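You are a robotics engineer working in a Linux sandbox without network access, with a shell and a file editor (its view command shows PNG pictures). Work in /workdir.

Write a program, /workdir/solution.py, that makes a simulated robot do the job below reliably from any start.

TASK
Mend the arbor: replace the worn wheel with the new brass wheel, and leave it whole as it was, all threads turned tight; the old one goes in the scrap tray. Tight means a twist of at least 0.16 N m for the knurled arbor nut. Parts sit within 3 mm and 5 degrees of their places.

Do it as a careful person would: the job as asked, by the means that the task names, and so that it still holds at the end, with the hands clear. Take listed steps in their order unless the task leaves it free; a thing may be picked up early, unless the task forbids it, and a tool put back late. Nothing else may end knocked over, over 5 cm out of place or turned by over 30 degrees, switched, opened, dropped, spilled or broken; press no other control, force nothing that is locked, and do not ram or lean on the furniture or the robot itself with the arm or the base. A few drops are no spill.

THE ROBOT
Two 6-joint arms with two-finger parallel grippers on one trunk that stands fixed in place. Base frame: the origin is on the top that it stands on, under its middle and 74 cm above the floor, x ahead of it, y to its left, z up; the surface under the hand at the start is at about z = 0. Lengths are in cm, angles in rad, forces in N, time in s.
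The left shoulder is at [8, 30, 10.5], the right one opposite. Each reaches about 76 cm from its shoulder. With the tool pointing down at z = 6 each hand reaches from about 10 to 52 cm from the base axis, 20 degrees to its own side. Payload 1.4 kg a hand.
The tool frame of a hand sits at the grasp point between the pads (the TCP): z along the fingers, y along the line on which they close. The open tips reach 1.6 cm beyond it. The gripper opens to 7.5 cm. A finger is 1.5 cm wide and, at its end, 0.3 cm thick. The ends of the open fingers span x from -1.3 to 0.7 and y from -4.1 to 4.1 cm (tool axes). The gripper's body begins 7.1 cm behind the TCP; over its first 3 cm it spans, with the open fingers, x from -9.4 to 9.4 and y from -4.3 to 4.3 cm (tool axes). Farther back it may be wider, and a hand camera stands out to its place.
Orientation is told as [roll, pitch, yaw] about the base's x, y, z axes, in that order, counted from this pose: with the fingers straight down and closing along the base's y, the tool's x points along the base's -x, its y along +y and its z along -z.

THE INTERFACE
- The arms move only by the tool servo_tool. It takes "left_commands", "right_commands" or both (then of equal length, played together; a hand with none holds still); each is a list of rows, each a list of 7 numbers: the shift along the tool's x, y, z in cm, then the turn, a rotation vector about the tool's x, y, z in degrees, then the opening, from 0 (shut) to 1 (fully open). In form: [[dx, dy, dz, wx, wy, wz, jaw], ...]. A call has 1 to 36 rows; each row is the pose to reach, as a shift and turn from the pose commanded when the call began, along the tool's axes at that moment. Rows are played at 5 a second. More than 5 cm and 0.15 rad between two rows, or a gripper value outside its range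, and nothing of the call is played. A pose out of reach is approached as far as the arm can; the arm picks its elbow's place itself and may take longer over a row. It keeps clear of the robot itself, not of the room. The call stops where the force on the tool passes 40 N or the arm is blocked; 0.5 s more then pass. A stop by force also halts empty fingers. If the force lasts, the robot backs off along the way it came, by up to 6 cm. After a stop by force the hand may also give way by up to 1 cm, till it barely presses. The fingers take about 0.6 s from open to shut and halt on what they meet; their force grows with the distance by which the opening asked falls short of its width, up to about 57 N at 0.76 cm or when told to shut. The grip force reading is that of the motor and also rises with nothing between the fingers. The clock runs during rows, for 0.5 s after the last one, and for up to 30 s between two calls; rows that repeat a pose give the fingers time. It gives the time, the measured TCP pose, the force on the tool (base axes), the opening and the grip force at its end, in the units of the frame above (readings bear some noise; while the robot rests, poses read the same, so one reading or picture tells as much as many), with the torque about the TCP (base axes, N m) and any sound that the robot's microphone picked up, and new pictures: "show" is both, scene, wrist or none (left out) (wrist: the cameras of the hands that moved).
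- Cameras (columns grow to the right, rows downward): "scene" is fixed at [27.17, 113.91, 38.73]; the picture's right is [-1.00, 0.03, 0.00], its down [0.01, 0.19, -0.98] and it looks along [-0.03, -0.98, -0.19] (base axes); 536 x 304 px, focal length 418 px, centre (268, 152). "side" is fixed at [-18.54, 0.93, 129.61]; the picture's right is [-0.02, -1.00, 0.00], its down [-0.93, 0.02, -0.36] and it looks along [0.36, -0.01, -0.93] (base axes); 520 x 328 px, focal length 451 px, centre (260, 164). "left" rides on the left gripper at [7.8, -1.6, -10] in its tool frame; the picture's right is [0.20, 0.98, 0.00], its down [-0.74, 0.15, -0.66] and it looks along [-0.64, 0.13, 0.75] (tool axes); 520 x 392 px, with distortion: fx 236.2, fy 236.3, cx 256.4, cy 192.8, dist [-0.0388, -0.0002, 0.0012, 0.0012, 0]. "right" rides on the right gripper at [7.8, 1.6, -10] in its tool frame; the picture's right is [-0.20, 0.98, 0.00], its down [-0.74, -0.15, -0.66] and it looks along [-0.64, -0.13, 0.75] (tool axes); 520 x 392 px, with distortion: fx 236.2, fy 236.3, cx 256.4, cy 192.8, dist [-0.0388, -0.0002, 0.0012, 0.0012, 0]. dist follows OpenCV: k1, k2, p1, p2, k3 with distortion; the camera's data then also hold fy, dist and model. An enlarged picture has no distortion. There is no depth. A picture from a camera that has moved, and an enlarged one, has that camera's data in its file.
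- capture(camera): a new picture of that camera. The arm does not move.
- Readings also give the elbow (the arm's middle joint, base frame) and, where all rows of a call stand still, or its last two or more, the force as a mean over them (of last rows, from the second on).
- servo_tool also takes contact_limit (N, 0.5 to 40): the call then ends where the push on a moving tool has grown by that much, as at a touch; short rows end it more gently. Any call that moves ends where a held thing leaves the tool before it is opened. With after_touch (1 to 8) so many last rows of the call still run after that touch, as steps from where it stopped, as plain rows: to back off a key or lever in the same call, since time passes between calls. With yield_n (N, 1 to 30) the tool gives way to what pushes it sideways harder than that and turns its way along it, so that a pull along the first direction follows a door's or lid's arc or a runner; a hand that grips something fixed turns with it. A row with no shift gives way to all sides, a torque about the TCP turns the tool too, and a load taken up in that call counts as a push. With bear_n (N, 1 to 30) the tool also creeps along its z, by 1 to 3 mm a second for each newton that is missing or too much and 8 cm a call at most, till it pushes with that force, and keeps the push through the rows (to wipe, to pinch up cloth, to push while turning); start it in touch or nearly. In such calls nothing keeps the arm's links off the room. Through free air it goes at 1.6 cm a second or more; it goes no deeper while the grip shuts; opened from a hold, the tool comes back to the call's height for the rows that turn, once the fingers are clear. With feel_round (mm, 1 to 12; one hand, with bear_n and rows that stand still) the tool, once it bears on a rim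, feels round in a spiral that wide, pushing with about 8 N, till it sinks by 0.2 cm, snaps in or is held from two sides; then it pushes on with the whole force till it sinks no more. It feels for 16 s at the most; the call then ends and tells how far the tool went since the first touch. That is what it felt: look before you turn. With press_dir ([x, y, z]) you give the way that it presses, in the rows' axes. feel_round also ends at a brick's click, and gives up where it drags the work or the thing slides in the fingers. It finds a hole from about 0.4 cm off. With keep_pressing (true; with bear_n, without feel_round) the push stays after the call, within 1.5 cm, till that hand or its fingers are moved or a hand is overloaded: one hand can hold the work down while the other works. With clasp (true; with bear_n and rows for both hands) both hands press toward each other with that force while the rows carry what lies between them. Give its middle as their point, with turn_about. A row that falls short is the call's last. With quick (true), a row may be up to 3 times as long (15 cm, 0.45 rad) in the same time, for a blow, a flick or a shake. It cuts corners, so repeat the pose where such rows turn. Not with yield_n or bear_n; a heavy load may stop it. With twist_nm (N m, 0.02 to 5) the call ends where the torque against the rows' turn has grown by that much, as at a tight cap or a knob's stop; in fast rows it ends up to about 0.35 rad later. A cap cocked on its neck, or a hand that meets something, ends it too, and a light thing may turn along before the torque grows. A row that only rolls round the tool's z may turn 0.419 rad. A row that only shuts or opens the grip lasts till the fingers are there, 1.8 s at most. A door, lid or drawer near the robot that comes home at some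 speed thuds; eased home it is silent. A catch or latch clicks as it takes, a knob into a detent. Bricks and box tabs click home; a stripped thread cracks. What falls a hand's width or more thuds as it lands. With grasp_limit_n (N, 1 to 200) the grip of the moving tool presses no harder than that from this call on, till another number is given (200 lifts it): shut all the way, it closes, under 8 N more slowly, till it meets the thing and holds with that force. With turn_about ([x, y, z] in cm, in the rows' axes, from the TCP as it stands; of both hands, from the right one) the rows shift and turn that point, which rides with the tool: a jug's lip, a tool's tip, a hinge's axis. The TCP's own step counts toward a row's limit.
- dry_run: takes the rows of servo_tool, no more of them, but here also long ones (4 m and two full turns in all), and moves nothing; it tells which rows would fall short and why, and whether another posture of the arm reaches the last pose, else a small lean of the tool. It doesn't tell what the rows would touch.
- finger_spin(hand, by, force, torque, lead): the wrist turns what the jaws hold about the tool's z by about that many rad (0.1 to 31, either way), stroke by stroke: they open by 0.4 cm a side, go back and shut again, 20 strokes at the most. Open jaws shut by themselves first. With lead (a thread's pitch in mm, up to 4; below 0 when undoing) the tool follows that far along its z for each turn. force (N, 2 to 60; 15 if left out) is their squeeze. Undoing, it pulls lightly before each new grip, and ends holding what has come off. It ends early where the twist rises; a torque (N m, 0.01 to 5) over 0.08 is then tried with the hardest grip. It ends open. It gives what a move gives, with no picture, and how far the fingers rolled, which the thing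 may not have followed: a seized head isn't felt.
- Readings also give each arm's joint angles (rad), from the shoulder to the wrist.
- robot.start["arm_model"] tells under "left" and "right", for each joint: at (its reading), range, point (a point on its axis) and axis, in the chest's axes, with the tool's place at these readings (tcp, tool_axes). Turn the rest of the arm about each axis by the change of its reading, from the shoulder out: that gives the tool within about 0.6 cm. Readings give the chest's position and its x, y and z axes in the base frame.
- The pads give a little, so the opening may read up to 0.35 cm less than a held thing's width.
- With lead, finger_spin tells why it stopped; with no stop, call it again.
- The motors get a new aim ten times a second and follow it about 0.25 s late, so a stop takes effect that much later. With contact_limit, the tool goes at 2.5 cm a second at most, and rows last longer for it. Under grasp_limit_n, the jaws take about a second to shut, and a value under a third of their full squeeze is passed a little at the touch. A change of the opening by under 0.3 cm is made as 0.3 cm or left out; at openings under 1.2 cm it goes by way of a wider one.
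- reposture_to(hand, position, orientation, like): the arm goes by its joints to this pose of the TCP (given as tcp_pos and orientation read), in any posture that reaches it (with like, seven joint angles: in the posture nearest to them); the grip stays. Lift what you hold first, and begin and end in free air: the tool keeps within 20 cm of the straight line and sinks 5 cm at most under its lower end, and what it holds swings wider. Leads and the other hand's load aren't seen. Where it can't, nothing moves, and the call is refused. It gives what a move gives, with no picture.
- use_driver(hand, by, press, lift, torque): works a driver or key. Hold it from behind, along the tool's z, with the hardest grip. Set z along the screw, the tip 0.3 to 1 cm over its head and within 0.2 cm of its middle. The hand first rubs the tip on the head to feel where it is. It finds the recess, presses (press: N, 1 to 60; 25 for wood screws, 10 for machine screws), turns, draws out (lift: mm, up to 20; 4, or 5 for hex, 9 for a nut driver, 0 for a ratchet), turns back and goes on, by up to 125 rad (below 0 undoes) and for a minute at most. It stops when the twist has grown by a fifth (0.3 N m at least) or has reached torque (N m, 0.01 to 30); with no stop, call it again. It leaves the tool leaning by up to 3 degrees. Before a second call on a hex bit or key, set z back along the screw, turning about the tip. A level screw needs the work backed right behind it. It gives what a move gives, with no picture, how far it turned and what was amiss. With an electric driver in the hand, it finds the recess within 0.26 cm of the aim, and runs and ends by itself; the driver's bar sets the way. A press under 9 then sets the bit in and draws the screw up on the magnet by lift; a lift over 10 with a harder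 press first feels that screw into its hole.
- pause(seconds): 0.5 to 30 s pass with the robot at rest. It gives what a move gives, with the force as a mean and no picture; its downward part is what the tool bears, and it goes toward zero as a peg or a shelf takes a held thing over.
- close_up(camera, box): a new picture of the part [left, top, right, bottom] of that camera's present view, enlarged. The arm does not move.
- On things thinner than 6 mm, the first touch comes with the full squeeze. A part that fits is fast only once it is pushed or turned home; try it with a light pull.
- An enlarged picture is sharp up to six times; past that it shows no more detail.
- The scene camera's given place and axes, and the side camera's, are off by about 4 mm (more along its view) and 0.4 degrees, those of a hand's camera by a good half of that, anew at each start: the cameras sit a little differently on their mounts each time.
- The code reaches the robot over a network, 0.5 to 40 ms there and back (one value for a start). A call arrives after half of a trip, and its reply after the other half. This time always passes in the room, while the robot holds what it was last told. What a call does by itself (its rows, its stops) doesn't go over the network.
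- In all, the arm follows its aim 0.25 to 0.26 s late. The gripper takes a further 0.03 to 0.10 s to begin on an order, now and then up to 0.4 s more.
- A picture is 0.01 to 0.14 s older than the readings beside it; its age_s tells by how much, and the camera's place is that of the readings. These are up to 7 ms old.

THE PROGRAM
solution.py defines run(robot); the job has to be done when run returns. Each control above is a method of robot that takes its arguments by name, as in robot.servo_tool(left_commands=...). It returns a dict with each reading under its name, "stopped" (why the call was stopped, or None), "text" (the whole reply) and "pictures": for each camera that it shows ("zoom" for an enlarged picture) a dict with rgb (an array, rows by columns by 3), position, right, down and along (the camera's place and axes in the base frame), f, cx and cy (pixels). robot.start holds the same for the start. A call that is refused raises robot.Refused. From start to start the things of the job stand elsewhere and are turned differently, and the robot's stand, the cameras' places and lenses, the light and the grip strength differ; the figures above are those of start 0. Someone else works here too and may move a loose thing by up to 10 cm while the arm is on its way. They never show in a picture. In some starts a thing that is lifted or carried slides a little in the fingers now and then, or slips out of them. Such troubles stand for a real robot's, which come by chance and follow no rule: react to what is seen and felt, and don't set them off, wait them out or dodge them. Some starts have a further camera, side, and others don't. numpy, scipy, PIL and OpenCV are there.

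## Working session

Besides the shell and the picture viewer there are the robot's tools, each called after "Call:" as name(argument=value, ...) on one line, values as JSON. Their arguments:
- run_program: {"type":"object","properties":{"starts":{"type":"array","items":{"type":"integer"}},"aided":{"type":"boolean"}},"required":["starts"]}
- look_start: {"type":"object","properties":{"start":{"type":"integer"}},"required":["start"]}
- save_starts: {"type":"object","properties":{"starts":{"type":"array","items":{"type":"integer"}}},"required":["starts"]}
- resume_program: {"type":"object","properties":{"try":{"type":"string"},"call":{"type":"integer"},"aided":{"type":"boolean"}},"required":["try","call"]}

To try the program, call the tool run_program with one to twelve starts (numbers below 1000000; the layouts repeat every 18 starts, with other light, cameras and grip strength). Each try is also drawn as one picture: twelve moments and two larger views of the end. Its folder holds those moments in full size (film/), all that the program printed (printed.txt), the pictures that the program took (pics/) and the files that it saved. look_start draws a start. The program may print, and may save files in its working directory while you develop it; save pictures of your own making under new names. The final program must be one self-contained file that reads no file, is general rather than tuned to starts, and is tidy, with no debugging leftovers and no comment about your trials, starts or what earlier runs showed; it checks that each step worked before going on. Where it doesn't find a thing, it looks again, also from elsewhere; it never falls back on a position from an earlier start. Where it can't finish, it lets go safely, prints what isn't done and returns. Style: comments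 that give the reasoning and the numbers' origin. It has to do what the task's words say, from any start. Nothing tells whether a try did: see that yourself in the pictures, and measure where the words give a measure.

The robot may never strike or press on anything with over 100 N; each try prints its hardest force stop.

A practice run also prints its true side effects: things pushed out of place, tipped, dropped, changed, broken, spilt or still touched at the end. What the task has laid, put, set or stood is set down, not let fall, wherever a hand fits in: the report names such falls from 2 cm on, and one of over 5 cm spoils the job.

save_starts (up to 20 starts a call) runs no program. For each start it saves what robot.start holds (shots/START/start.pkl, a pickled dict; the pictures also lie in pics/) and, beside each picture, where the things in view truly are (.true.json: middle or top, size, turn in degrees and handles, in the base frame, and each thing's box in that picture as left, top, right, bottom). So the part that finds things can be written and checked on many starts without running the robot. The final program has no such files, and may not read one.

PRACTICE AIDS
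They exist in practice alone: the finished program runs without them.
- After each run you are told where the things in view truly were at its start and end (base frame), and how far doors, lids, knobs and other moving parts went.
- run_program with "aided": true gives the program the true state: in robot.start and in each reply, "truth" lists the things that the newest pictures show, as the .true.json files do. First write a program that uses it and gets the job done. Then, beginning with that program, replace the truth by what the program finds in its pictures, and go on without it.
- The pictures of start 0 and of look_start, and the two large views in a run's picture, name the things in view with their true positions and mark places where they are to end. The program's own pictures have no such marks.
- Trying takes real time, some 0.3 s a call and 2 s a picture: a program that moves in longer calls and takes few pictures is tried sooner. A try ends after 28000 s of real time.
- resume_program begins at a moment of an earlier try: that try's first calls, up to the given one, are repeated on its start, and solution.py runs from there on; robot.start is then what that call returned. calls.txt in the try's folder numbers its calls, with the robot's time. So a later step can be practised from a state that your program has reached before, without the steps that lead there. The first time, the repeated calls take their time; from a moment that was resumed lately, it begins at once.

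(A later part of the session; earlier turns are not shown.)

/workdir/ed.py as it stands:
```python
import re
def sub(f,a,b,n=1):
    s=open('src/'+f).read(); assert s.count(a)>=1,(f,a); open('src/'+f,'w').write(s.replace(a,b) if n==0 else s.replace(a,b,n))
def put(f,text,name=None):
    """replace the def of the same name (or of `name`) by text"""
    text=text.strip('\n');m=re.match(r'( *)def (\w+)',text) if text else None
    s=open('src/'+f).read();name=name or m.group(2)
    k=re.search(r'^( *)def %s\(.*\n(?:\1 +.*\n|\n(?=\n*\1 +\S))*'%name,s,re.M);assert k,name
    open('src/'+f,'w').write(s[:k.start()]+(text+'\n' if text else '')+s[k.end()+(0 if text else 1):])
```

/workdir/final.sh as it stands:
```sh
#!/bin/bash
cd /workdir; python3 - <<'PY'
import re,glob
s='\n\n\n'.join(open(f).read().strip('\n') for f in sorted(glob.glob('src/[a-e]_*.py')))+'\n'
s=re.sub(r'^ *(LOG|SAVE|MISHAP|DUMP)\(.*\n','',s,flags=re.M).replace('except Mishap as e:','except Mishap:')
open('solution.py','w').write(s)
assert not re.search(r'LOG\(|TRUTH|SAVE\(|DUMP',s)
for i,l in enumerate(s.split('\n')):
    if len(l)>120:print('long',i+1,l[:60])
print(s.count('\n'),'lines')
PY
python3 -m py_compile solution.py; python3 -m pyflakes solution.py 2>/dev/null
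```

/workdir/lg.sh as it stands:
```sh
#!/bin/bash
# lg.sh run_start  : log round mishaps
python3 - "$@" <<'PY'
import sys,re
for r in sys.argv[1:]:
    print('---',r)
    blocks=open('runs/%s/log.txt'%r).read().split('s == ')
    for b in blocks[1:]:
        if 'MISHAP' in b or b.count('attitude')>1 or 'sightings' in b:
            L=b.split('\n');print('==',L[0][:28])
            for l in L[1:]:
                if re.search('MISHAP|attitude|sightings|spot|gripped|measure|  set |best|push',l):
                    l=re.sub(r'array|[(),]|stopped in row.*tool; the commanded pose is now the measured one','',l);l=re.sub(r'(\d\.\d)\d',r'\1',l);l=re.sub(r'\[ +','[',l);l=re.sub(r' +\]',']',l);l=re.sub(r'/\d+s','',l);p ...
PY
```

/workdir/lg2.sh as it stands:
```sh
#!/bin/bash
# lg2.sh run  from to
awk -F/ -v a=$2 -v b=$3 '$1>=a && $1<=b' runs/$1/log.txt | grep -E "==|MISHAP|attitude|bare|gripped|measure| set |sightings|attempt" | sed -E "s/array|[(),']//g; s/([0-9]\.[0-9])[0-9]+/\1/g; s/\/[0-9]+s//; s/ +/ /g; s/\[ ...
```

```bash
cd /workdir && cat src/e_job.py
```

```text
# ---------------------------------------------------------------- the job

FIRM = 45  # grip with which a part does not swivel when it meets the shaft
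TIGHT = 0.46  # N m as read; up to 0.15 of that is the arm's friction, which leaves twice the 0.16 asked


class Mender:
    """The steps of the job. Each may be begun again after a mishap, since it first looks what is done."""

    def __init__(self, robot):
        self.arm = Arm(robot)
        self.bench = Bench(self.arm)
        self.pitch = PITCH  # the pitch at which what is in the hand lies level
        self.tight_height = None  # of the nut as it was found
        self.upset = False  # whether a mishap has left the hand in an unknown state

    def holds(self, part):
        """The pads give, so the opening reads up to 0.35 cm under the part's width."""
        return self.arm.opening == 0 and -0.5 < self.arm.width - 2 * part.radius < 0.25

    def check_hold(self, part):
        if not self.holds(part):
            raise Mishap("the %s slipped from the fingers" % part.name)

    def grip(self, part, force=FIRM):
        self.arm.close(force)
        if not self.holds(part):
            raise Mishap("the fingers closed to %.1f cm, not on the %s" % (self.arm.width, part.name))

    def over_shaft(self, z, spin=0):
        return self.arm.chain.reach(self.bench.arbor + z * UP, spin, self.pitch)

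    def height_on_shaft(self, part):
        """Look from above: the height of the part's underside, or None if it is not on the shaft."""
        bench = self.bench
        bench.fly(bench.arbor)
        self.arm.open(FULL_OPENING)
        picture = bench.look_at_arbor()
        SAVE('shaft', picture, part, bench)
        under = [other for other in PARTS if other.seat < part.seat]
        if any(likeness(picture, other, bench.arbor + other.seat * UP) > 0.65 for other in under):
            return None  # it would hide at least half of what lies under it
        heights = np.arange(part.seat, SHAFT_TOP, 0.3)
        likenesses = [likeness(picture, part, bench.arbor + z * UP) for z in heights]
        fits = [fit_part(picture, part, bench.arbor + z * UP, np.eye(3), [0.03, 0.03, 0.5, 0.003, 0.003], 0.2)
                for z, like in zip(heights, likenesses) if like > max(0.45, max(likenesses) - 0.15)]
        LOG('  shaft', part.name, np.array(likenesses)[:6], [(round(f[0][2], 2), f[2]) for f in fits], TRUTH(part))
        # The shaft's own edges make a fair outline too, so a place above the seat must fit clearly better.
        return max(fits, key=lambda fit: fit[2].mean() - 0.1 * (fit[0][2] > part.seat + 0.3))[0][2] if fits else None

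    # ------------------------------------------------------------ the nut

    def stroke_limit(self):
        """How far the hand can swing each way round the nut, in degrees."""
        top = NUT.seat + THREAD_LENGTH + NUT.hold + 0.1
        for limit in range(85, 20, -5):
            ends = [self.over_shaft(top, spin) for spin in (-limit, 0, limit)]
            if all(q is not None for q in ends) and self.arm.allows(ends):
                return limit
        raise GiveUp("the hand cannot turn at the nut")

    def swing(self, z, spin, **options):
        """Turn the hand about the shaft. The fingers are off the wrist's axis, so the whole arm moves."""
        now = self.arm.attitude()[0]
        spins = np.linspace(now, spin, int(abs(spin - now) / 7.5) + 2)[1:]
        self.arm.glide([self.over_shaft(z, each) for each in spins], **options)

    def straddle_nut(self, z, spin):
        self.arm.open(2 * NUT.radius + 1.6)
        self.arm.line(self.over_shaft(z))
        self.swing(z, spin)

    def undo_nut(self, height):
        """Unscrew stroke by stroke, till the nut follows a light pull. It ends in the fingers."""
        self.pitch = PITCH
        arm, limit = self.arm, self.stroke_limit()
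        lead, free = THREAD_PITCH * 2 * limit / 360, NUT.seat + THREAD_LENGTH + NUT.hold
        z = min(height + NUT.hold, free)
        self.straddle_nut(z, -limit)
        for stroke in range(int(THREAD_LENGTH / lead) + 6):
            arm.settle(self.over_shaft(z, -limit), within=0.25)
            self.grip(NUT, FIRM if stroke < 2 else 25)  # only breaking it loose takes a firm grip
            z = min(z + lead, free)
            if z == free:
                self.swing(z, 0)
                before = arm.grip_point()
                arm.creep(before + 0.9 * UP)  # some 8 N on a nut that is still on the thread
                LOG('  pull', round(arm.grip_point()[2] - before[2], 2), arm.force)
                if arm.grip_point()[2] - before[2] > 0.35:
                    return self.grip(NUT)
            self.swing(z, limit)
            LOG('  undo', stroke, arm.twist, arm.force, arm.width, TRUTH(NUT, self))
            arm.open(2 * NUT.radius + 1.6)
            self.swing(z, -limit)
        raise Mishap("the nut did not come off")

    def run_nut_down(self, height):
        """Screw the nut on, from in the fingers or from above, till it takes the tightening twist."""
        arm, limit = self.arm, self.stroke_limit()
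        lead, z = THREAD_PITCH * 2 * limit / 360, height + NUT.hold
        twists = [0]
        if self.holds(NUT):
            self.swing(arm.grip_point()[2] - 0.2, limit)  # backwards first, to find the thread's start
        else:
            self.straddle_nut(z, limit)
        for stroke in range(int(THREAD_LENGTH / lead) + 6):
            if not self.holds(NUT):
                arm.settle(self.over_shaft(z, limit), within=0.25)
            self.grip(NUT, 35)  # the pads slip at about 0.5 N m, which spares the thread
            z = max(z - lead, NUT.seat + NUT.hold)
            press = 0.25 if stroke < 3 else 0  # some 3 N help the thread to catch
            try:
                self.swing(arm.grip_point()[2] - lead - press, -limit, twist_nm=0.27)
                stiff = False
            except Mishap as e:
                LOG('  ', e)
                stiff = True
            LOG('  down', stroke, arm.twist, arm.force, arm.width, arm.attitude(), TRUTH(NUT, self))
            arm.open(2 * NUT.radius + 1.6)
            if stiff:
                arm.forget_aim()
                twists.append(self.tighten(z))
                if twists[-1] >= TIGHT or min(twists[-2:]) >= 0.33:  # twice all that the pads hold will do
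                    return
            self.swing(z, limit)
        raise Mishap("the nut did not come tight")

    def tighten(self, z):
        """Turn on in small steps till the twist reads TIGHT; the greatest twist that was felt."""
        arm, most = self.arm, 0
        self.swing(z, 20)
        arm.settle(self.over_shaft(z, 20))
        self.grip(NUT, 55)
        offset = arm.q - self.over_shaft(z, 20)
        for spin in np.arange(19, -20, -0.8):  # held back, the wrist gives 0.13 N m more at each step
            arm.play([self.over_shaft(z, spin) + offset])
            most = max(most, arm.twist)
            LOG('   tighten', round(spin, 1), arm.twist, arm.force, TRUTH(NUT))
            if most >= TIGHT:
                break
        arm.open(2 * NUT.radius + 1.6)
        return most

    # ------------------------------------------------------------ taking and laying

    def lift_off(self, part, height, pitch):
        """Take the top part off the shaft."""
        arm = self.arm
        if part is NUT:
            self.undo_nut(height)
        else:
            self.pitch = pitch
            self.bench.fly(self.bench.arbor, 0, pitch)
            arm.open(2 * part.radius + CLEARANCE)
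            arm.line(self.over_shaft(height + part.hold))
            arm.settle(self.over_shaft(height + part.hold))
            self.grip(part)
        self.slide_to(SHAFT_TOP + 0.7 + part.hold)
        LOG('  lifted', part.name, arm.width, TRUTH(part, self))
        self.check_hold(part)

    def slide_to(self, z):
        """Move the grip along the shaft to this height, in stages, so that a jam builds little force."""
        arm = self.arm
        start, (tcp, tool) = arm.grip_point()[2], arm.chain.pose(arm.q)
        for rise in np.linspace(0, z - start, int(abs(z - start) / 1.6) + 2)[1:]:
            arm.line(arm.chain.solve(tcp + rise * UP, tool, arm.q), step=0.3)
            LOG('    slide', arm.chain.pose(arm.q)[0] - tcp - rise * UP, arm.force)
            if abs(arm.grip_point()[2] - start - rise) > 1.0:
                raise Mishap("a part jammed on the shaft")

    def hand_pitch(self):
        """The pitch at which what is in the hand lies as level as it can."""
        return np.clip(self.pitch, -MOST_PITCH, MOST_PITCH)

    def carry(self, part, place, spin):
        """Bring the held part over a place, high enough to see the place past it."""
        self.bench.fly(place, spin, self.hand_pitch())
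        self.check_hold(part)
        self.arm.line(self.arm.chain.reach_leaning(place + 11 * UP, spin, self.hand_pitch()), step=1.5)
        self.check_hold(part)

    def lay_down(self, part):
        """Lay the held part on a bare spot, after a last look that it still is bare."""
        bench = self.bench
        _, spot, spin, _, _ = bench.way_to_bare_spot(part, self.hand_pitch())
        self.carry(part, spot, spin)
        room = spot + lathe(*[(radius, 0) for radius in np.linspace(0.5, part.radius + 1, 4)])
        bare = bench.look().shows("wood", room).mean()
        LOG('  bare', bare)
        if bare < 0.85:
            bench.survey()
            raise Mishap("the spot for the %s is no longer bare" % part.name)
        self.set_down(part, spot, spin, 1.6)
        bench.places[part.name] = spot

    def set_down(self, part, place, spin, release):
        """Lower the held part till it bears with a few newtons, open by `release` cm and rise."""
        arm, pitch = self.arm, self.hand_pitch()
        tilt = np.radians(self.pitch - pitch)
        hang = part.radius * abs(np.sin(tilt)) + part.hold * abs(np.cos(tilt))
        for above, step in ((4, 1.5), (1, 1), (-0.3, 0.25)):
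            arm.line(arm.chain.reach_leaning(place + (hang + above) * UP, spin, pitch), step)
        LOG('  set', part.name, arm.grip_point() - place - hang * UP, arm.force, TRUTH(part, self))
        self.check_hold(part)
        arm.open(arm.width + release)
        arm.line(arm.chain.reach_leaning(arm.grip_point() + 4 * UP, spin, pitch))

    def look_close(self, part, place):
        """Hover over a place and follow the part till the hand is ready above it.

        Returns the way down to it, or None if it is not there. The first look is from above the
        tallest small thing, in case something else stands there.
        """
        arm, bench, axis, lie = self.arm, self.bench, UP, None
        for _ in range(6):
            way = bench.way_to_take(part, place, axis)
            if way is None:
                return None
            bench.fly(place, way.spin, way.pitch)
            arm.open(2 * part.radius + CLEARANCE)
            for above in (9, 4):
                arm.line(arm.chain.reach_leaning(place + (part.hold + above) * UP, way.spin, way.pitch), step=1.5)
                lie = bench.locate(part, place, lie)
                if lie is None:
                    return None
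                place = lie.place
                if length(place - way.place) > 1.5 or length(lie.axis - axis) > 0.3:
                    break
            else:
                self.pitch = way.pitch + bench.tilts(part, lie.axis, way)[0]
                return way._replace(place=place)
            axis = lie.axis
        return None

    def pick_up(self, part):
        """Find a loose part and take it."""
        arm = self.arm
        way = next(filter(None, (self.look_close(part, place) for place in self.bench.candidates(part))), None)
        if way is None:
            raise GiveUp("the %s was not found where the hand can take it" % part.name)
        self.bench.places.pop(part.name, None)
        point = way.place + part.hold * UP
        above, goal = (arm.chain.reach(point + rise * UP, way.spin, way.pitch) for rise in (2, 0))
        arm.line(above)
        arm.line(goal, step=0.35)
        if arm.grip_point()[2] > point[2] + 0.75:
            raise Mishap("the hand met something above the " + part.name)
        arm.settle(goal)
        self.grip(part)
        LOG('  gripped', arm.grip_point() - point, arm.force, arm.width, self.pitch)
        arm.line(above)
        self.check_hold(part)

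    def take_level(self, part):
        """Have a loose part in the fingers at a pitch that suits the shaft, laying it down to grip anew."""
        for _ in range(5):
            if not self.holds(part):
                self.pick_up(part)
            if PITCH <= self.pitch <= 18:
                return
            self.lay_down(part)
        raise Mishap("the %s could not be taken level" % part.name)

    # ------------------------------------------------------------ onto the shaft

    def see_held(self, part, height, doubt):
        """Measure the held part, whose underside is at this height to within `doubt`.

        Returns where the grip must go to put the bore on the tip, or None if the part lies askew.
        """
        arm, tip = self.arm, self.bench.arbor + SHAFT_TOP * UP
        picture = self.bench.look_at_arbor()
        axes, guess = turn(arm.chain.bearing(tip) * UP), np.r_[arm.grip_point()[:2], height]
        place, axis, shares = fit_part(picture, part, guess, axes, [0.3, 0.3, doubt, 0.03, 0.08], 1.0)
        LOG('   held', part.name, 'in hand', axes.T @ (place - guess), 'at', place - self.bench.arbor, np.degrees(axes.T @ axis)[:2], shares, TRUTH(part, rel=True))
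        SAVE('held', picture, part, self.bench, guess, axes)
        return arm.grip_point() + tip - place if shares.mean() > 0.3 and axis[2] > np.cos(np.radians(6)) else None

    def thread_on(self, part):
        """Push the held part's bore onto the shaft's tip; the grip's height where it entered, or None.

        The tip's chamfer catches the bore from 2 mm off. A part that lands on the tip all the same
        is measured there, where its height is certain; last, the places 2 mm round the aim are tried.
        """
        arm, hang, doubt = self.arm, part.hold, 0.15
        self.bench.fly(self.bench.arbor, 0, self.pitch)
        arm.line(self.over_shaft(SHAFT_TOP + hang + 0.7), step=0.4)
        for aside in [np.zeros(3)] * 3 + list(ring(0.2, 0, 5)):
            for _ in range(3):
                entry = self.see_held(part, arm.grip_point()[2] - hang, doubt)
                if entry is None:
                    return None
                if length((entry + aside - arm.grip_point())[:2]) < 0.25:
                    break
                arm.creep(entry + aside + 0.5 * UP)
            arm.creep(entry + aside + 0.15 * UP, settle=True)
            LOG('   near', arm.grip_point() - entry - aside, TRUTH(part, self, rel=True))
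            arm.creep(entry + aside - 0.8 * UP)  # at most some 8 N on the tip
            depth = entry[2] - arm.grip_point()[2]
            LOG('  push', aside, round(depth, 2), arm.force, TRUTH(part, self, rel=True))
            if depth > (0.25 if part is NUT else 0.45):  # the nut stops on its thread, 0.4 cm down
                return entry[2]
            arm.play([arm.q] * 2)
            entry = self.see_held(part, SHAFT_TOP, 0.005)
            if entry is not None:
                hang, doubt = entry[2] - SHAFT_TOP, 0.005
            arm.creep(arm.grip_point() + (max(depth, 0) + 0.6) * UP)
        return None

    def bring_to_shaft(self, part):
        """Fetch a loose part and start it on the shaft; the grip's height where it entered."""
        self.take_level(part)
        entry = self.thread_on(part)
        if entry is None:
            self.lay_down(part)
            raise Mishap("the %s would not go onto the shaft as it was held" % part.name)
        return entry

    # ------------------------------------------------------------ the steps

    def inspect(self, nut):
        """Find the arbor, and note how high its nut sits when tight."""
        if self.bench.arbor is None:
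            self.bench.find_arbor()
        self.tight_height = self.height_on_shaft(nut)
        if self.tight_height is None:
            raise Mishap("the nut is not seen on the arbor")

    def is_loose(self, part):
        """Whether the part is known to be in the fingers or on the table."""
        return self.holds(part) or part.name in self.bench.places

    def get(self, part, pitch=PITCH):
        """Have in the fingers a part that is to leave the arbor, wherever it is by now."""
        if not self.holds(part):
            height = None if self.is_loose(part) else self.height_on_shaft(part)
            if height is None:
                self.pick_up(part)
            else:
                self.lift_off(part, height, pitch)

    def park(self, part):
        self.get(part)
        self.lay_down(part)

    def scrap(self, part):
        """Lay a part in the tray. A far tray takes more pitch, so it is gripped at that pitch."""
        bench = self.bench
        above = bench.find_tray() + (TRAY_FLOOR + part.hold + 4) * UP
        self.get(part, next((p for p in range(PITCH, 30, 3) if self.arm.chain.reach(above, 20, p) is not None), 30))
        if not PITCH <= self.pitch <= MOST_PITCH:
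            self.take_level(part)
        tray = bench.find_tray()
        for _ in range(4):
            way = bench.best_of(bench.approaches(part, tray + TRAY_FLOOR * UP, [self.pitch], range(-60, 61, 15)))
            spin = way.spin if way else 0  # a tray too far for this pitch is reached by leaning outward
            self.carry(part, tray, spin)
            expected, tray = tray, tray_in([bench.look()])
            if tray is None:
                bench.survey()
                tray = bench.find_tray()
                self.carry(part, tray, spin)
            if length(tray - expected) < 2:
                break
        else:
            raise Mishap("the tray is not where it was seen")
        self.set_down(part, tray + TRAY_FLOOR * UP, spin, 1.0)
        bench.places[part.name] = tray
        if not self.sees_in_tray(part):
            raise Mishap("the %s is not seen in the tray" % part.name)

    def sees_in_tray(self, part):
        """Whether the part lies about where it was laid, with the tray's red on all sides."""
        laid = self.bench.places[part.name]
        picture = self.bench.look_at(laid, 8)
        SAVE('tray', picture, part, self.bench)
        LOG('  in tray', laid, [(place, picture.shows("red", place + ring(part.radius + 0.9, part.height)).mean()) for place in sightings(picture, part)])
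        return any(picture.shows("red", place + ring(part.radius + 0.9, part.height)).mean() > 0.5
                   for place in sightings(picture, part) if length(place - laid) < 3.5)

    def keep_scrapped(self, part):
        """Look whether the part still is in the tray, from where the fingers do not hide it; if not, mend that."""
        bench = self.bench
        if part.name in bench.places:
            outward = bench.places[part.name] - bench.foot
            bench.fly(bench.foot + 0.8 * outward)
            if self.sees_in_tray(part):
                return
        self.take_level(part)
        self.scrap(part)

    def mount(self, part):
        """Slide a part down the shaft to its seat, and see that it sits there."""
        height = None if self.is_loose(part) else self.height_on_shaft(part)
        if height is not None:
            if height < part.seat + 0.3:
                return
            self.lift_off(part, height, PITCH)
        self.slide_to(self.bring_to_shaft(part) - SHAFT_TOP + part.seat - 0.2)
        self.arm.open(2 * part.radius + CLEARANCE)
        height = self.height_on_shaft(part)
        if height is None or height > part.seat + 0.3:
            raise Mishap("the %s is not on its seat" % part.name)

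    def fasten(self, part):
        """Screw the nut on, and see that it is tight as far down as it was before."""
        height = None if self.is_loose(part) else self.height_on_shaft(part)
        if height is None:
            self.bring_to_shaft(part)
            height = part.seat + THREAD_LENGTH
        self.run_nut_down(height)
        height = self.height_on_shaft(part)
        if height is None:
            raise Mishap("the nut is not on the shaft")
        if height > self.tight_height + 0.2:
            self.park(part)
            raise Mishap("the nut came tight too high up")

    def withdraw(self, part):
        """Lay down what is still held, and take the hand clear of the work."""
        if self.holds(part):
            self.lay_down(part)
        self.bench.fly(self.bench.foot + [25, 0, 0], height=20)

    def recover(self, part):
        """Get back to a known state. A part stays in the fingers if it is well held and off the shaft."""
        arm, arbor = self.arm, self.bench.arbor
        underside = arm.grip_point() - part.hold * UP
        on_shaft = arbor is not None and length((underside - arbor)[:2]) < 2 and underside[2] < SHAFT_TOP - 0.3
        if on_shaft or not self.holds(part):
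            arm.open(2 * part.radius + CLEARANCE)
        self.bench.troubles.append(arm.q)
        arm.forget_aim()
        self.upset = False

    def attempt(self, step, part):
        """Do a step, beginning it again after each mishap."""
        for _ in range(10):
            try:
                if self.upset:
                    self.recover(part)
                return step(part)
            except (Mishap, self.arm.robot.Refused) as mishap:
                print("Mishap: %s" % mishap)
                self.upset = True
                LOG('MISHAP', part.name, mishap, self.arm.grip_point(), TRUTH(part))
                MISHAP()
        raise GiveUp("there were too many mishaps")


def run(robot):
    mender = Mender(robot)
    to_do = [("find", mender.inspect, NUT)]
    to_do += [("take off", mender.park, part) for part in (NUT, FLANGE, DISC, SPACER)]
    to_do += [("scrap", mender.scrap, WORN)]
    to_do += [("put on", mender.mount, part) for part in (BRASS, SPACER, DISC, FLANGE)]
    to_do += [("screw on and tighten", mender.fasten, NUT), ("check on", mender.keep_scrapped, WORN)]
    try:
        while to_do:
            _, step, part = to_do[0]
            LOG('==', to_do[0][0], part.name, DUMP(mender))
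            mender.attempt(step, part)
            del to_do[0]
        print("The arbor is mended and the worn wheel is in the scrap tray.")
    except GiveUp as reason:
        print("Stopped, as %s. Not done:" % reason, ", ".join(verb + " the " + each.name for verb, _, each in to_do))
    try:
        mender.attempt(mender.withdraw, part)
    except GiveUp:
        print("The hand could not be taken clear.")
```

```bash
cd /workdir && cat src/c_vis.py src/z_dev.py src/x5.py src/x3.py
```

```text
# ---------------------------------------------------------------- pictures

class Picture:
    """An enlarged (and so undistorted) picture of the hand camera, with the arm's angles.

    Colours are logarithms of channel ratios, which hardly change with exposure or shade; the 12
    keeps the grain of dark pixels from passing for colour.
    """

    def __init__(self, shot, q):
        self.q, self.focal = q, shot["f"]
        self.centre = np.array([shot["cx"], shot["cy"]]) - 0.5
        self.log = np.log(cv2.GaussianBlur(shot["rgb"].astype(np.float32), (0, 0), 0.7) + 12)
        self.red = self.log[..., 0] - self.log[..., 1]
        self.blue = self.log[..., 2] - self.log[..., 1]
        self.light = self.log.mean(2)
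        self.eye = self.axes = self.masks = None

    def sort_colours(self, wood):
        """Name the colours by how they differ from the table's, which cancels the camera's cast.

        Each limit lies about halfway between the table and the material. Against the light, metal
        glares white and black turns a bluish grey.
        """
        red, blue = self.red - wood[0], self.blue - wood[1]
        wooden = (np.abs(red) < 0.065) & (np.abs(blue) < 0.1)
        light = self.light - np.percentile(self.light[wooden] if wooden.any() else self.light, 60)
        dark, glare, yellow = light < -0.6, light > 0.55, blue < -0.25
        grey = (blue > 0.09) & (blue < 0.45) & (red > -0.25) & (red < -0.04)
        self.masks = {
            "wood": wooden & ~dark, "pale": light > 0.22, "dark": dark, "yellow": yellow, "brass": yellow | glare,
            "steel": grey & ~dark | glare, "finger": dark | grey & (light < -0.15),
            "black": (light < -0.5) & (red < 0.02) | grey & (blue > 0.215) & (light < 0.2),
            "purple": (blue > 0.45) & (red > -0.05), "green": (red < -0.22) & (blue < 0.45),
            "red": (red > 0.45) & (blue > -0.1), "rust": (red > 0.1) & (blue < 0.05) & (blue > -0.25)}
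        self.masks["ground"] = self.masks["wood"] | self.masks["red"] | self.masks["green"]

    def shows(self, colour, points):
        """For each point, 1 where the picture has that colour in its direction."""
        return sample(self.masks[colour], self.pixels(points), 0)

    def covers(self, colour, z=0):
        """A map of where the level at height z shows this colour, in patches at least 1.5 cm wide."""
        return ndimage.binary_opening(self.shows(colour, TABLE + z * UP) > 0.5, iterations=3)

    def pixels(self, points, camera=None):
        eye, axes = camera or (self.eye, self.axes)
        seen = (points - eye) @ axes
        return self.centre + self.focal * seen[..., :2] / np.maximum(seen[..., 2:], 0.1)

    def on_level(self, pixels, z):
        """Where the rays through these pixels meet the level plane at height z."""
        rays = np.insert((pixels - self.centre) / self.focal, 2, 1, axis=-1) @ self.axes.T
        return self.eye + rays * (z - self.eye[2]) / np.minimum(rays[..., 2:], -1e-3)


def sample(image, pixels, outside=np.nan):
    return ndimage.map_coordinates(image, [pixels[..., 1], pixels[..., 0]], np.float32, order=1, cval=outside)


def silhouette(points, pixels, gap=4):
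    """Points along the outline of a convex body, about `gap` pixels apart, and its outward normals."""
    hull = cv2.convexHull(pixels.astype(np.float32), returnPoints=False).ravel()
    first, second = hull, np.roll(hull, -1)
    sides = pixels[second] - pixels[first]
    walked = np.r_[0, np.cumsum(length(sides))]
    stops = np.arange(0, walked[-1], max(gap, walked[-1] / 150))
    side = np.searchsorted(walked, stops, "right") - 1
    share = ((stops - walked[side]) / length(sides[side]))[:, None]
    normals = sides[side, ::-1] * [1, -1] / length(sides[side])[:, None]
    return points[first[side]] * (1 - share) + points[second[side]] * share, normals


def find_edges(picture, pixels, normals, reach, inside=None):
    """The clearest edge within `reach` pixels along each normal: its place, and whether there is one.

    With the mask `inside`, only edges count that lead out of that mask.
    """
    steps = np.arange(-reach - 3, reach + 3.1, 0.5)
    line = pixels[:, None] + normals[:, None] * steps[:, None]
    values = np.exp([sample(picture.log[..., channel], line) for channel in range(3)])
    slope = np.nan_to_num(np.linalg.norm(ndimage.gaussian_filter1d(values, 1.5, axis=2, order=1), axis=0))
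    valid = (slope >= np.roll(slope, 1, 1)) & (slope > np.roll(slope, -1, 1)) & (np.abs(steps) <= reach)
    valid &= (np.roll(slope, 1, 1) > 0) & (np.roll(slope, -1, 1) > 0) & (slope > 0.7)
    if inside is not None:
        within = sample(inside, line)
        valid &= (np.roll(within, 6, 1) > 0.5) & (np.roll(within, -6, 1) < 0.5)
    best = np.argmax(valid * slope / (1 + (steps / reach) ** 2), 1).clip(1, len(steps) - 2)
    each = np.arange(len(best))
    before, peak, after = (slope[each, best + k] for k in (-1, 0, 1))
    offset = steps[best] + 0.25 * (before - after) / np.minimum(before - 2 * peak + after, -1e-9)
    return pixels + normals * offset[:, None], valid[each, best]


# What to look for in a picture: the outline of the convex hull of `body`, round the mask `inside`.
Outline = namedtuple("Outline", "picture body inside")


def fit_outlines(outlines, cameras, guess, doubt, reaches, start=None):
    """Adjust numbers till the outlines lie on edges; also the share of each outline that does.

    cameras(numbers) gives the camera's place and axes in each body's own frame. The numbers are
    held to `guess` within about `doubt`. Each round looks for edges within the next of `reaches`.
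    """
    numbers = np.array(guess if start is None else start, float)
    for reach in reaches:
        traces = []
        for (picture, body, inside), camera in zip(outlines, cameras(numbers)):
            points, normals = silhouette(body, picture.pixels(body, camera))
            edges, found = find_edges(picture, picture.pixels(points, camera), normals, reach, inside)
            traces.append((picture, points[found], normals[found], edges[found], len(found)))

        def gaps(x):
            return [((picture.pixels(points, camera) - edges) * normals).sum(1)
                    for (picture, points, normals, edges, _), camera in zip(traces, cameras(x))]

        def misfit(x):
            # Stray edges count little, and neighbours share their error, hence the low weight.
            gap = np.concatenate(gaps(x)) / (0.3 * reach)
            return np.r_[0.7 * np.sign(gap) * np.sqrt(np.log1p(gap ** 2)), (x - guess) / doubt]

        numbers = least_squares(misfit, numbers, x_scale=doubt, max_nfev=12, ftol=1e-3).x
    return numbers, np.array([np.sum(np.abs(gap) < 1.2) / trace[-1] for gap, trace in zip(gaps(numbers), traces)])


def best_shift(picture, bodies, camera, reach):
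    """The shift in pixels, up to `reach`, that lays the bodies' outlines on the most edges."""
    slopes = [cv2.Sobel(picture.log, -1, *order, scale=1 / 8) for order in ((1, 0), (0, 1))]
    shifts = np.mgrid[-reach:reach + 1, -reach:reach + 1].reshape(2, -1).T
    score = -0.05 * length(shifts) / reach
    for body in bodies:
        points, normals = silhouette(body, picture.pixels(body, camera))
        pixels = np.rint(picture.pixels(points, camera)).astype(int) + shifts[:, None]
        column, row = np.moveaxis(pixels.clip(0, np.array(picture.light.shape[::-1]) - 1), 2, 0)
        right, down = slopes[0][row, column], slopes[1][row, column]
        across = length(right * normals[:, :1] + down * normals[:, 1:])
        along = length(right * normals[:, 1:] - down * normals[:, :1])
        score = score + ((across - along) / (across + along + 0.03)).mean(1)
    return shifts[np.argmax(score)]


def fit_part(picture, part, place, axes, doubt, play):
    """Measure a part that is within `play` cm of a place (the middle of its underside).

    Returns its place, its axis, and the share of each outline that lies on edges. `doubt` says how
    far x, y, z and the tilts about the first two of `axes` may be off.
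    """
    def cameras(x):
        tilted = axes @ turn([x[3], x[4], 0])
        return [(tilted.T @ (picture.eye - x[:3]), tilted.T @ picture.axes)] * len(part.bodies)

    guess, top = np.r_[place, 0, 0], place + part.height * axes[:, 2]
    reach = int(play * picture.focal / length(top - picture.eye))
    shift = best_shift(picture, part.bodies, cameras(guess)[0], reach)
    start = guess + np.r_[picture.on_level(picture.pixels(top) + shift, top[2]) - top, 0, 0]
    outlines = [Outline(picture, body, None) for body in part.bodies]
    x, shares = fit_outlines(outlines, cameras, guess, np.array(doubt), (5, 3, 2), start)
    return x[:3], axes @ turn([x[3], x[4], 0]) @ UP, shares


def likeness(picture, part, place):
    """How well the colours at a place match the part's top face, from 0 to 1."""
    return min(picture.shows(colour, place + ring(radius, part.height)).mean() for radius, colour in part.pattern)


# How a part lies, and how well that fits the picture. The place of a tilted part is that of a
# level one which would be pinched at the same point.
Lie = namedtuple("Lie", "place axis merit")


def fit_lying(picture, part, middle, askew):
    """The Lie of a part whose middle is seen near this point, or None.

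    With `askew`, tilts to all sides are tried unless it plainly lies level.
    """
    def rest(axis):
        """How far the lowest point lies under the middle."""
        return part.radius * length(axis[:2]) + part.height / 2 * abs(axis[2])

    # The right part has edges along 0.9 of its rim, other things along half of it. The wheels'
    # colours leave less doubt.
    fair, plain = (0.58, 0.58) if part.radius > 2 else (0.7, 0.8)
    fits = []
    for direction, tilt in [(0, 0), *itertools.product(range(0, 360, 30), (25, 50, 90))]:
        if tilt and not askew:
            break
        axes = turn(np.radians(direction) * UP) @ turn([0, np.radians(tilt), 0])
        guess = picture.on_level(picture.pixels(middle), rest(axes[:, 2])) - part.height / 2 * axes[:, 2]
        if axes[:, 2] @ (picture.eye - guess) < -2:  # only the face toward the camera shows its bore
            continue
        for shape, side in [(part, 1)] + OTHER_LOOKS.get(part.name, []):
            place, axis, shares = fit_part(picture, shape, guess, axes, [1, 1, 1, 0.2, 0.2], 0.7)
            centre = place + part.height / 2 * axis
            axis = UP if length(axis[:2]) < 0.14 else axis  # a level part measures up to 0.1 off
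            lowest = centre[2] - rest(axis)
            LOG('    fit', direction, tilt, side, place, axis, shares, round(lowest, 2)) if not tilt else 0
            if shares[0] > fair and -1.5 < lowest < 2:
                merit = shares[0] + 0.4 * shares[1] - 0.3 * abs(lowest) + 0.1 * axis[2]
                fits.append((merit, centre, side * axis))
                askew = askew and (tilt or shares[0] < plain)
    if not fits:
        return None
    merit, centre, axis = max(fits, key=lambda fit: fit[0])
    LOG('    best', *[(round(f[0], 2), f[1], f[2]) for f in sorted(fits, key=lambda f: -f[0])[:3]]) if len(fits) > 1 else 0
    if centre[2] < rest(axis) + 0.35:  # size tells distance no better than that, so it lies on the table
        centre = picture.on_level(picture.pixels(centre), rest(axis))
    pinch = centre + (part.hold - part.height / 2) * axis
    return Lie(np.r_[pinch[:2], max(pinch[2], 0.8) - part.hold], axis, merit)


CELL = 0.25
# The table as far as the left arm reaches, as a grid of points.
TABLE = np.insert(np.moveaxis(np.mgrid[-10:65:CELL, -35:65:CELL], 0, 2), 2, 0, axis=2)


def on_map(values, points):
    """What a map of the table holds under these points."""
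    return sample(values, (points - TABLE[0, 0])[..., 1::-1] / CELL, -10)


def room_in(area):
    """For each point of the table, how far it lies inside this area; below 0 outside."""
    return CELL * (ndimage.distance_transform_edt(area) - ndimage.distance_transform_edt(~area))


def ring_shares(picture, colour, radius, z):
    """For each point of the table, the share of a ring above it that shows this colour."""
    half = int(radius / CELL) + 1
    kernel = np.abs(np.hypot(*np.mgrid[-half:half + 1, -half:half + 1]) - radius / CELL) < 0.6
    return cv2.filter2D(picture.shows(colour, TABLE + z * UP), -1, kernel / kernel.sum())


def peaks(score, least):
    """The points of the table where a score peaks above `least`, best first."""
    score = ndimage.gaussian_filter(score, 1)
    found = (score == ndimage.maximum_filter(score, int(4 / CELL))) & (score > least)
    return list(TABLE[found][np.argsort(-score[found])])


def resemblance(pictures, part):
    """A map of how well what lies there has the part's size and colours, with ground round it.

    What stands high seems to lie elsewhere in each picture, where the others show bare table.
    """
    scores, bare = [], []
    for picture in pictures:
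        shares = [ring_shares(picture, colour, radius, part.height) for radius, colour in part.pattern]
        around = ring_shares(picture, "ground", part.radius + 0.9, part.height)
        scores.append(np.prod(shares, 0) * np.sqrt(around.clip(0)))
        bare.append(ring_shares(picture, "wood", part.pattern[0][0], part.height) > 0.9)
    return np.max(scores, 0) * (np.sum(bare, 0) < 1 + np.sum(np.greater(scores, 0.3), 0))


def sightings(picture, part):
    return peaks(resemblance([picture], part), 0.5)



def tray_in(pictures):
    """The middle of the tray, or None: at the rim's height, what shows red and never table has its size."""
    red = np.any([picture.shows("red", TABLE + TRAY_RIM * UP) > 0.5 for picture in pictures], 0)
    wood = np.any([picture.covers("wood", TRAY_RIM) for picture in pictures], 0)
    blobs, count = ndimage.label(red & ~wood)
    for blob in range(1, count + 1):
        middle, size, _ = cv2.minAreaRect(TABLE[blobs == blob, :2].astype(np.float32))
        excess = np.sort(size) - TRAY_SIZE  # the hand may hide an edge, and the outer walls add to it
        LOG('  tray', np.array(middle), excess) if excess.min() > -5 else 0
        if excess.min() > -1.5 and excess.max() < 4.5:
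            return np.r_[middle, 0]
    return None


# ---- dev only
import pickle, traceback
np.set_printoptions(precision=2, suppress=True, linewidth=250, legacy='1.25')
_S = dict(n=0, t=0, truth=None, saves=[], mish=0, arbor=None, all={})
_NAMES = {'nut': 'knurled arbor nut', 'flange': 'arbor flange', 'spacer': 'arbor spacer'}
class _Rec:
    def __init__(s, rb): s.rb = rb; s.start = rb.start; s.Refused = rb.Refused
    def __getattr__(s, k):
        def f(**kw):
            _S['n'] += 1
            r = getattr(s.rb, k)(**kw); _S['t'] = r.get('time_s', _S['t'])
            if r.get('truth'):
                _S['truth'] = r['truth']
                for t in r['truth']:
                    _S['all'][t['name'], round(t.get('centre', [0, 0])[1])] = t
                    if t['name'] in ('steel wire wheel', 'stripping disc') and _S['arbor'] is None: _S['arbor'] = np.array(t['centre']) * [1, 1, 0]
            for l in r['text'].split('\n'):
                if 'sound' in l or 'heard' in l or 'microphone' in l: LOG('SOUND', l)
            return r
        return f
_LOGF = open('log.txt', 'w')
def LOG(*a): print('%d/%ds' % (_S['n'], _S['t']), *a, file=_LOGF, flush=True)
def TRUTH(part, m=None, rel=False):
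    if not _S['truth']: return ''
    T = [t for t in _S['truth'] if t['name'] == _NAMES.get(part.name, part.name)]
    T = [t for t in T if not (length((t['centre'] - _S['arbor'])[:2]) < .5 and t['centre'][2] < 8)]
    return ' '.join('T%s y%d t%d' % (np.array(t['centre']) - (_S['arbor'] if rel else 0) - part.height / 2 * UP, t['yaw'], t['tilt']) for t in T)
_init = Picture.__init__
def _init2(s, shot, q): _init(s, shot, q); s.shot = shot
Picture.__init__ = _init2
def SAVE(tag, p, part, bench, *more):
    _S['saves'].append(dict(tag=tag, n=_S['n'], shot=p.shot, q=p.q, eye=p.eye, axes=p.axes, part=part.name, wood=bench.wood, arbor=bench.arbor, more=more, truth=TRUTH(part, rel=True)))
def DUMP(m):
    b = m.bench
    if b.arbor is not None and 'dump' not in _S:
        _S['dump'] = 1; st = m.arm.robot.start
        pickle.dump(dict(start={k: v for k, v in st.items()}, chain=m.arm.chain.__dict__, views=[(p.shot, p.q) for p in b.views], bench={k: getattr(b, k) for k in ('mount', 'wood', 'arbor', 'arbor_axes', 'places')}, things=_S['all']), open('bench.pkl', 'wb'))
        return b.places
    return ''
def MISHAP():
    _S['mish'] += 1; _S['rb'].pause(seconds=2); _S['rb'].capture(camera='scene'); LOG('  now', *[p.name[:4] + TRUTH(p) for p in (NUT, FLANGE, DISC, SPACER, WORN, BRASS)]); LOG([f.name for f in traceback.extract_tb(__import__('sys').exc_info()[2])])
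    if _S['mish'] > MAXMISHAP: raise SystemError('dev stop')
_play = Arm.play
_TR = []
def _play2(s, path, **kw):
    try: _play(s, path, **kw)
    finally: _TR.append('%d %.1f %s g%s cmd-g%s lag%s F%s T%.2f w%.2f %s' % (_S['n'], _S['t'], '<'.join(f.name for f in traceback.extract_stack()[-2:-5:-1]), s.grip_point(), s.chain.pose(s.aim)[0] - s.chain.pose(s.q)[0], ((s.aim - s.q) * 1e3).round().astype(int), s.force, s.twist, s.width, s.attitude().round()))
Arm.play = _play2
_run = run
def run(robot):
    _S['rb'] = _Rec(robot)
    try: _run(_S['rb'])
    finally:
        open('trace.txt', 'w').write('\n'.join(_TR))
        pickle.dump(_S['saves'], open('saves.pkl', 'wb'))
def _run(robot):
    global MOST_PITCH
    m=Mender(robot);b=m.bench;arm=m.arm
    m.attempt(m.inspect,NUT);LOG('==','x',DUMP(m));m.attempt(m.park,NUT);m.attempt(m.park,FLANGE);m.attempt(m.park,DISC);m.attempt(m.park,SPACER)
    rs=np.random.RandomState(int(abs(arm.q[1])*1e6)%9999)
    for k,P in enumerate([SPACER,DISC,FLANGE,NUT,BRASS,SPACER,DISC,NUT]):
        old=b.places[P.name];room=b.room_for(P,old)-P.radius
        ok=(room>.9)&(room<1.6)&b.seen_clear(TABLE)&(length(TABLE-b.arbor)<22)&(length(TABLE-b.foot)<48)
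        if k<3: ok&=length(TABLE)<P.radius+7.5
        C=TABLE[ok];way=None
        for t in C[rs.permutation(len(C))[:4]]:
            way=b.way_to_take(P,t,UP)
            if way:break
            print('no way',P.name,t)
        if not way:continue
        LOG('== relocate',P.name,old,way[:4])
        try:
            keep=b.way_to_take
            b.way_to_take=lambda part,place,axis:b.best_of(b.approaches(part,place,[way.pitch],range(-105,106,15)))
            try:m.pick_up(P)
            finally:b.way_to_take=keep
            MOST_PITCH=45;m.carry(P,t,way.spin);m.set_down(P,t,way.spin,1.6)
        except (Mishap,GiveUp) as e:
            print('setup',P.name,e);m.upset=True
        MOST_PITCH=35;b.places[P.name]=t+(old-t)*min(1,8/length(old-t)) if length(old-t)<10 else t+[.7,.7,0]
        LOG('== fetch',P.name);t0=_S['t']
        try:
            m.attempt(lambda p:(b.fly(b.arbor),m.take_level(p),m.lay_down(p)),P);print('ok',P.name,t[:2],way.spin,way.pitch,round(way.cost),round(_S['t']-t0))
        except GiveUp as e:print('FAIL',P.name,t[:2],way.spin,way.pitch,round(way.cost),e)
    m.attempt(m.withdraw,P)
# simulated slips in transit
_play3 = Arm.play
def _play4(s, path, **kw):
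    st = [f.name for f in traceback.extract_stack()]
    if 'rs' not in _S: _S['rs'] = np.random.RandomState(int(abs(s.q[1]) * 1e6) % 99991 + SEED); _S['drops'] = 0
    if st[-2] == 'fly' and s.opening == 0 and s.width > 2 and _S['drops'] < NDROP and _S['rs'].rand() < PDROP:
        steps = s.divide(path); k = max(1, int(_S['rs'].uniform(.35, 1) * (len(steps) - 2))); _S['drops'] += 1
        rows = s.rows(steps[:k] + [steps[k - 1]] * 8)
        for r in rows[k:k + 4]: r[6] = min(1, (s.width + 1.2) / 7.5)
        s.read(s.robot.servo_tool(left_commands=rows)); s.aim = s.q
        raise Mishap('SIMDROP')
    return _play3(s, path, **kw)
Arm.play = _play4
```

```bash
cd /workdir && ./final.sh && cp solution.py old/final_c6a.py && cat lg.sh lg2.sh ed.py t_b.py
```

```text
1387 lines
```

Call:
run_program(starts=[50,51])

```text
start 50: the program ran to its end; ended at 935 s after 494 calls; force stops 0; side effects: none; picture: runs/027_start50/film.png
truly, at the start (base frame, cm): steel wire wheel middle [26.5, 5.0, 6.5], turned -90.0 degrees; brass wheel middle [31.8, 17.3, 0.6], turned -120.0 degrees; stripping disc middle [26.5, 5.0, 11.4], turned -90.0 degrees; arbor flange middle [26.5, 5.0, 12.5], turned -90.0 degrees; knurled arbor nut middle [26.5, 5.0, 13.8], turned -90.0 degrees; worn wheel middle [26.5, 5.0, 8.9], turned -90.0 degrees; scrap top [30.2, -9.6, 0.4], turned -107.0 degrees; pedal body middle [35.5, 30.5, 3.9], turned -90.0 degrees; pedal dust cap middle [27.5, 28.2, 1.1], turned -90.0 degrees; knurled axle nut middle [27.5, 34.5, 0.6], turned -90.0 degrees; small green bearing middle [21.0, 34.5, 1.7], turned -90.0 degrees; large red bearing middle [21.0, 40.0, 1.7], turned -90.0 degrees; scrap tray middle [30.2, -9.6, 1.4],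 turned -107.0 degrees; arbor leaflet middle [51.3, -6.8, 13.3], turned -89.0 degrees; pedal reflector middle [21.0, 45.6, 3.7], turned -90.0 degrees; pedal leaflet middle [57.4, 51.0, 13.3], turned -90.0 degrees
truly, at the end (base frame, cm): steel wire wheel middle [26.5, 5.0, 6.5], turned -90.0 degrees; brass wheel middle [26.5, 5.0, 8.9], turned -147.0 degrees; stripping disc middle [26.5, 5.0, 11.4], turned -14.0 degrees; arbor flange middle [26.5, 5.0, 12.5], turned -92.0 degrees; knurled arbor nut middle [26.5, 5.0, 13.8], turned 28.0 degrees; worn wheel middle [30.0, -9.2, 1.0], turned -157.0 degrees; scrap top [30.2, -9.6, 0.4], turned -107.0 degrees; pedal body middle [35.5, 30.5, 3.9], turned -90.0 degrees; pedal dust cap middle [27.5, 28.2, 1.1], turned -90.0 degrees; knurled axle nut middle [27.5, 34.5, 0.6], turned -90.0 degrees; small green bearing middle [21.0, 34.5, 1.7], turned -90.0 degrees; large red bearing middle [21.0, 40.0, 1.7], turned -90.0 degrees; scrap tray middle [30.2, -9.6, 1.4], turned -107.0 degrees; arbor leaflet middle [51.3, -6.8, 13.3], turned -89.0 degrees; pedal reflector middle [21.0, 45.6, 3.7], turned -90.0 degrees; pedal reflector middle [21.0, 49.2, 3.7], turned -90.0 degrees
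The arbor is mended and the worn wheel is in the scrap tray.

start 51: the program ran to its end; ended at 908 s after 491 calls; force stops 0; side effects: none; picture: runs/027_start51/film.png
truly, at the start (base frame, cm): arbor flange middle [31.5, 10.0, 5.5], turned -90.0 degrees; steel wire wheel middle [31.5, 10.0, 6.5], turned -90.0 degrees; arbor spacer middle [31.5, 10.0, 7.7], turned -90.0 degrees; brass wheel middle [22.8, 22.5, 0.6], turned -6.0 degrees; arbor spacer middle [31.5, 10.0, 10.1], turned -90.0 degrees; stripping disc middle [31.5, 10.0, 11.4], turned -90.0 degrees; arbor flange middle [31.5, 10.0, 12.5], turned -90.0 degrees; knurled arbor nut middle [31.5, 10.0, 13.8], turned -90.0 degrees; worn wheel middle [31.5, 10.0, 8.9], turned -90.0 degrees; scrap top [32.0, -5.2, 0.4], turned -106.0 degrees; pedal body middle [40.5, 35.5, 3.9], turned -90.0 degrees; pedal dust cap middle [32.5, 33.2, 1.1], turned -90.0 degrees; knurled axle nut middle [32.5, 39.5, 0.6], turned -90.0 degrees; small green bearing middle [26.0, 39.5, 1.7], turned -90.0 degrees; large red bearing middle [26.0, 45.0, 1.7], turned -90.0 degrees; pedal reflector middle [26.0, 50.6, 3.7], turned -90.0 degrees
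truly, at the end (base frame, cm): arbor flange middle [31.5, 10.0, 5.5], turned -90.0 degrees; steel wire wheel middle [31.5, 10.0, 6.5], turned -90.0 degrees; arbor spacer middle [31.5, 10.0, 7.7], turned -90.0 degrees; brass wheel middle [31.5, 10.0, 8.9], turned 11.0 degrees; arbor spacer middle [31.5, 10.0, 10.1], turned -91.0 degrees; stripping disc middle [31.5, 10.0, 11.4], turned -87.0 degrees; arbor flange middle [31.5, 10.0, 12.5], turned -87.0 degrees; knurled arbor nut middle [31.5, 10.0, 13.8], turned 27.0 degrees; worn wheel middle [31.6, -4.9, 1.0], turned -45.0 degrees; scrap top [32.0, -5.2, 0.4], turned -106.0 degrees; pedal dust cap middle [32.5, 33.2, 1.1], turned -90.0 degrees; pedal body middle [40.5, 35.5, 3.9], turned -90.0 degrees; small green bearing middle [26.0, 39.5, 1.7], turned -90.0 degrees; knurled axle nut middle [32.5, 39.5, 0.6], turned -90.0 degrees; large red bearing middle [26.0, 45.0, 1.7], turned -90.0 degrees; pedal reflector middle [26.0, 50.6, 3.7], turned -90.0 degrees
The arbor is mended and the worn wheel is in the scrap tray.
```

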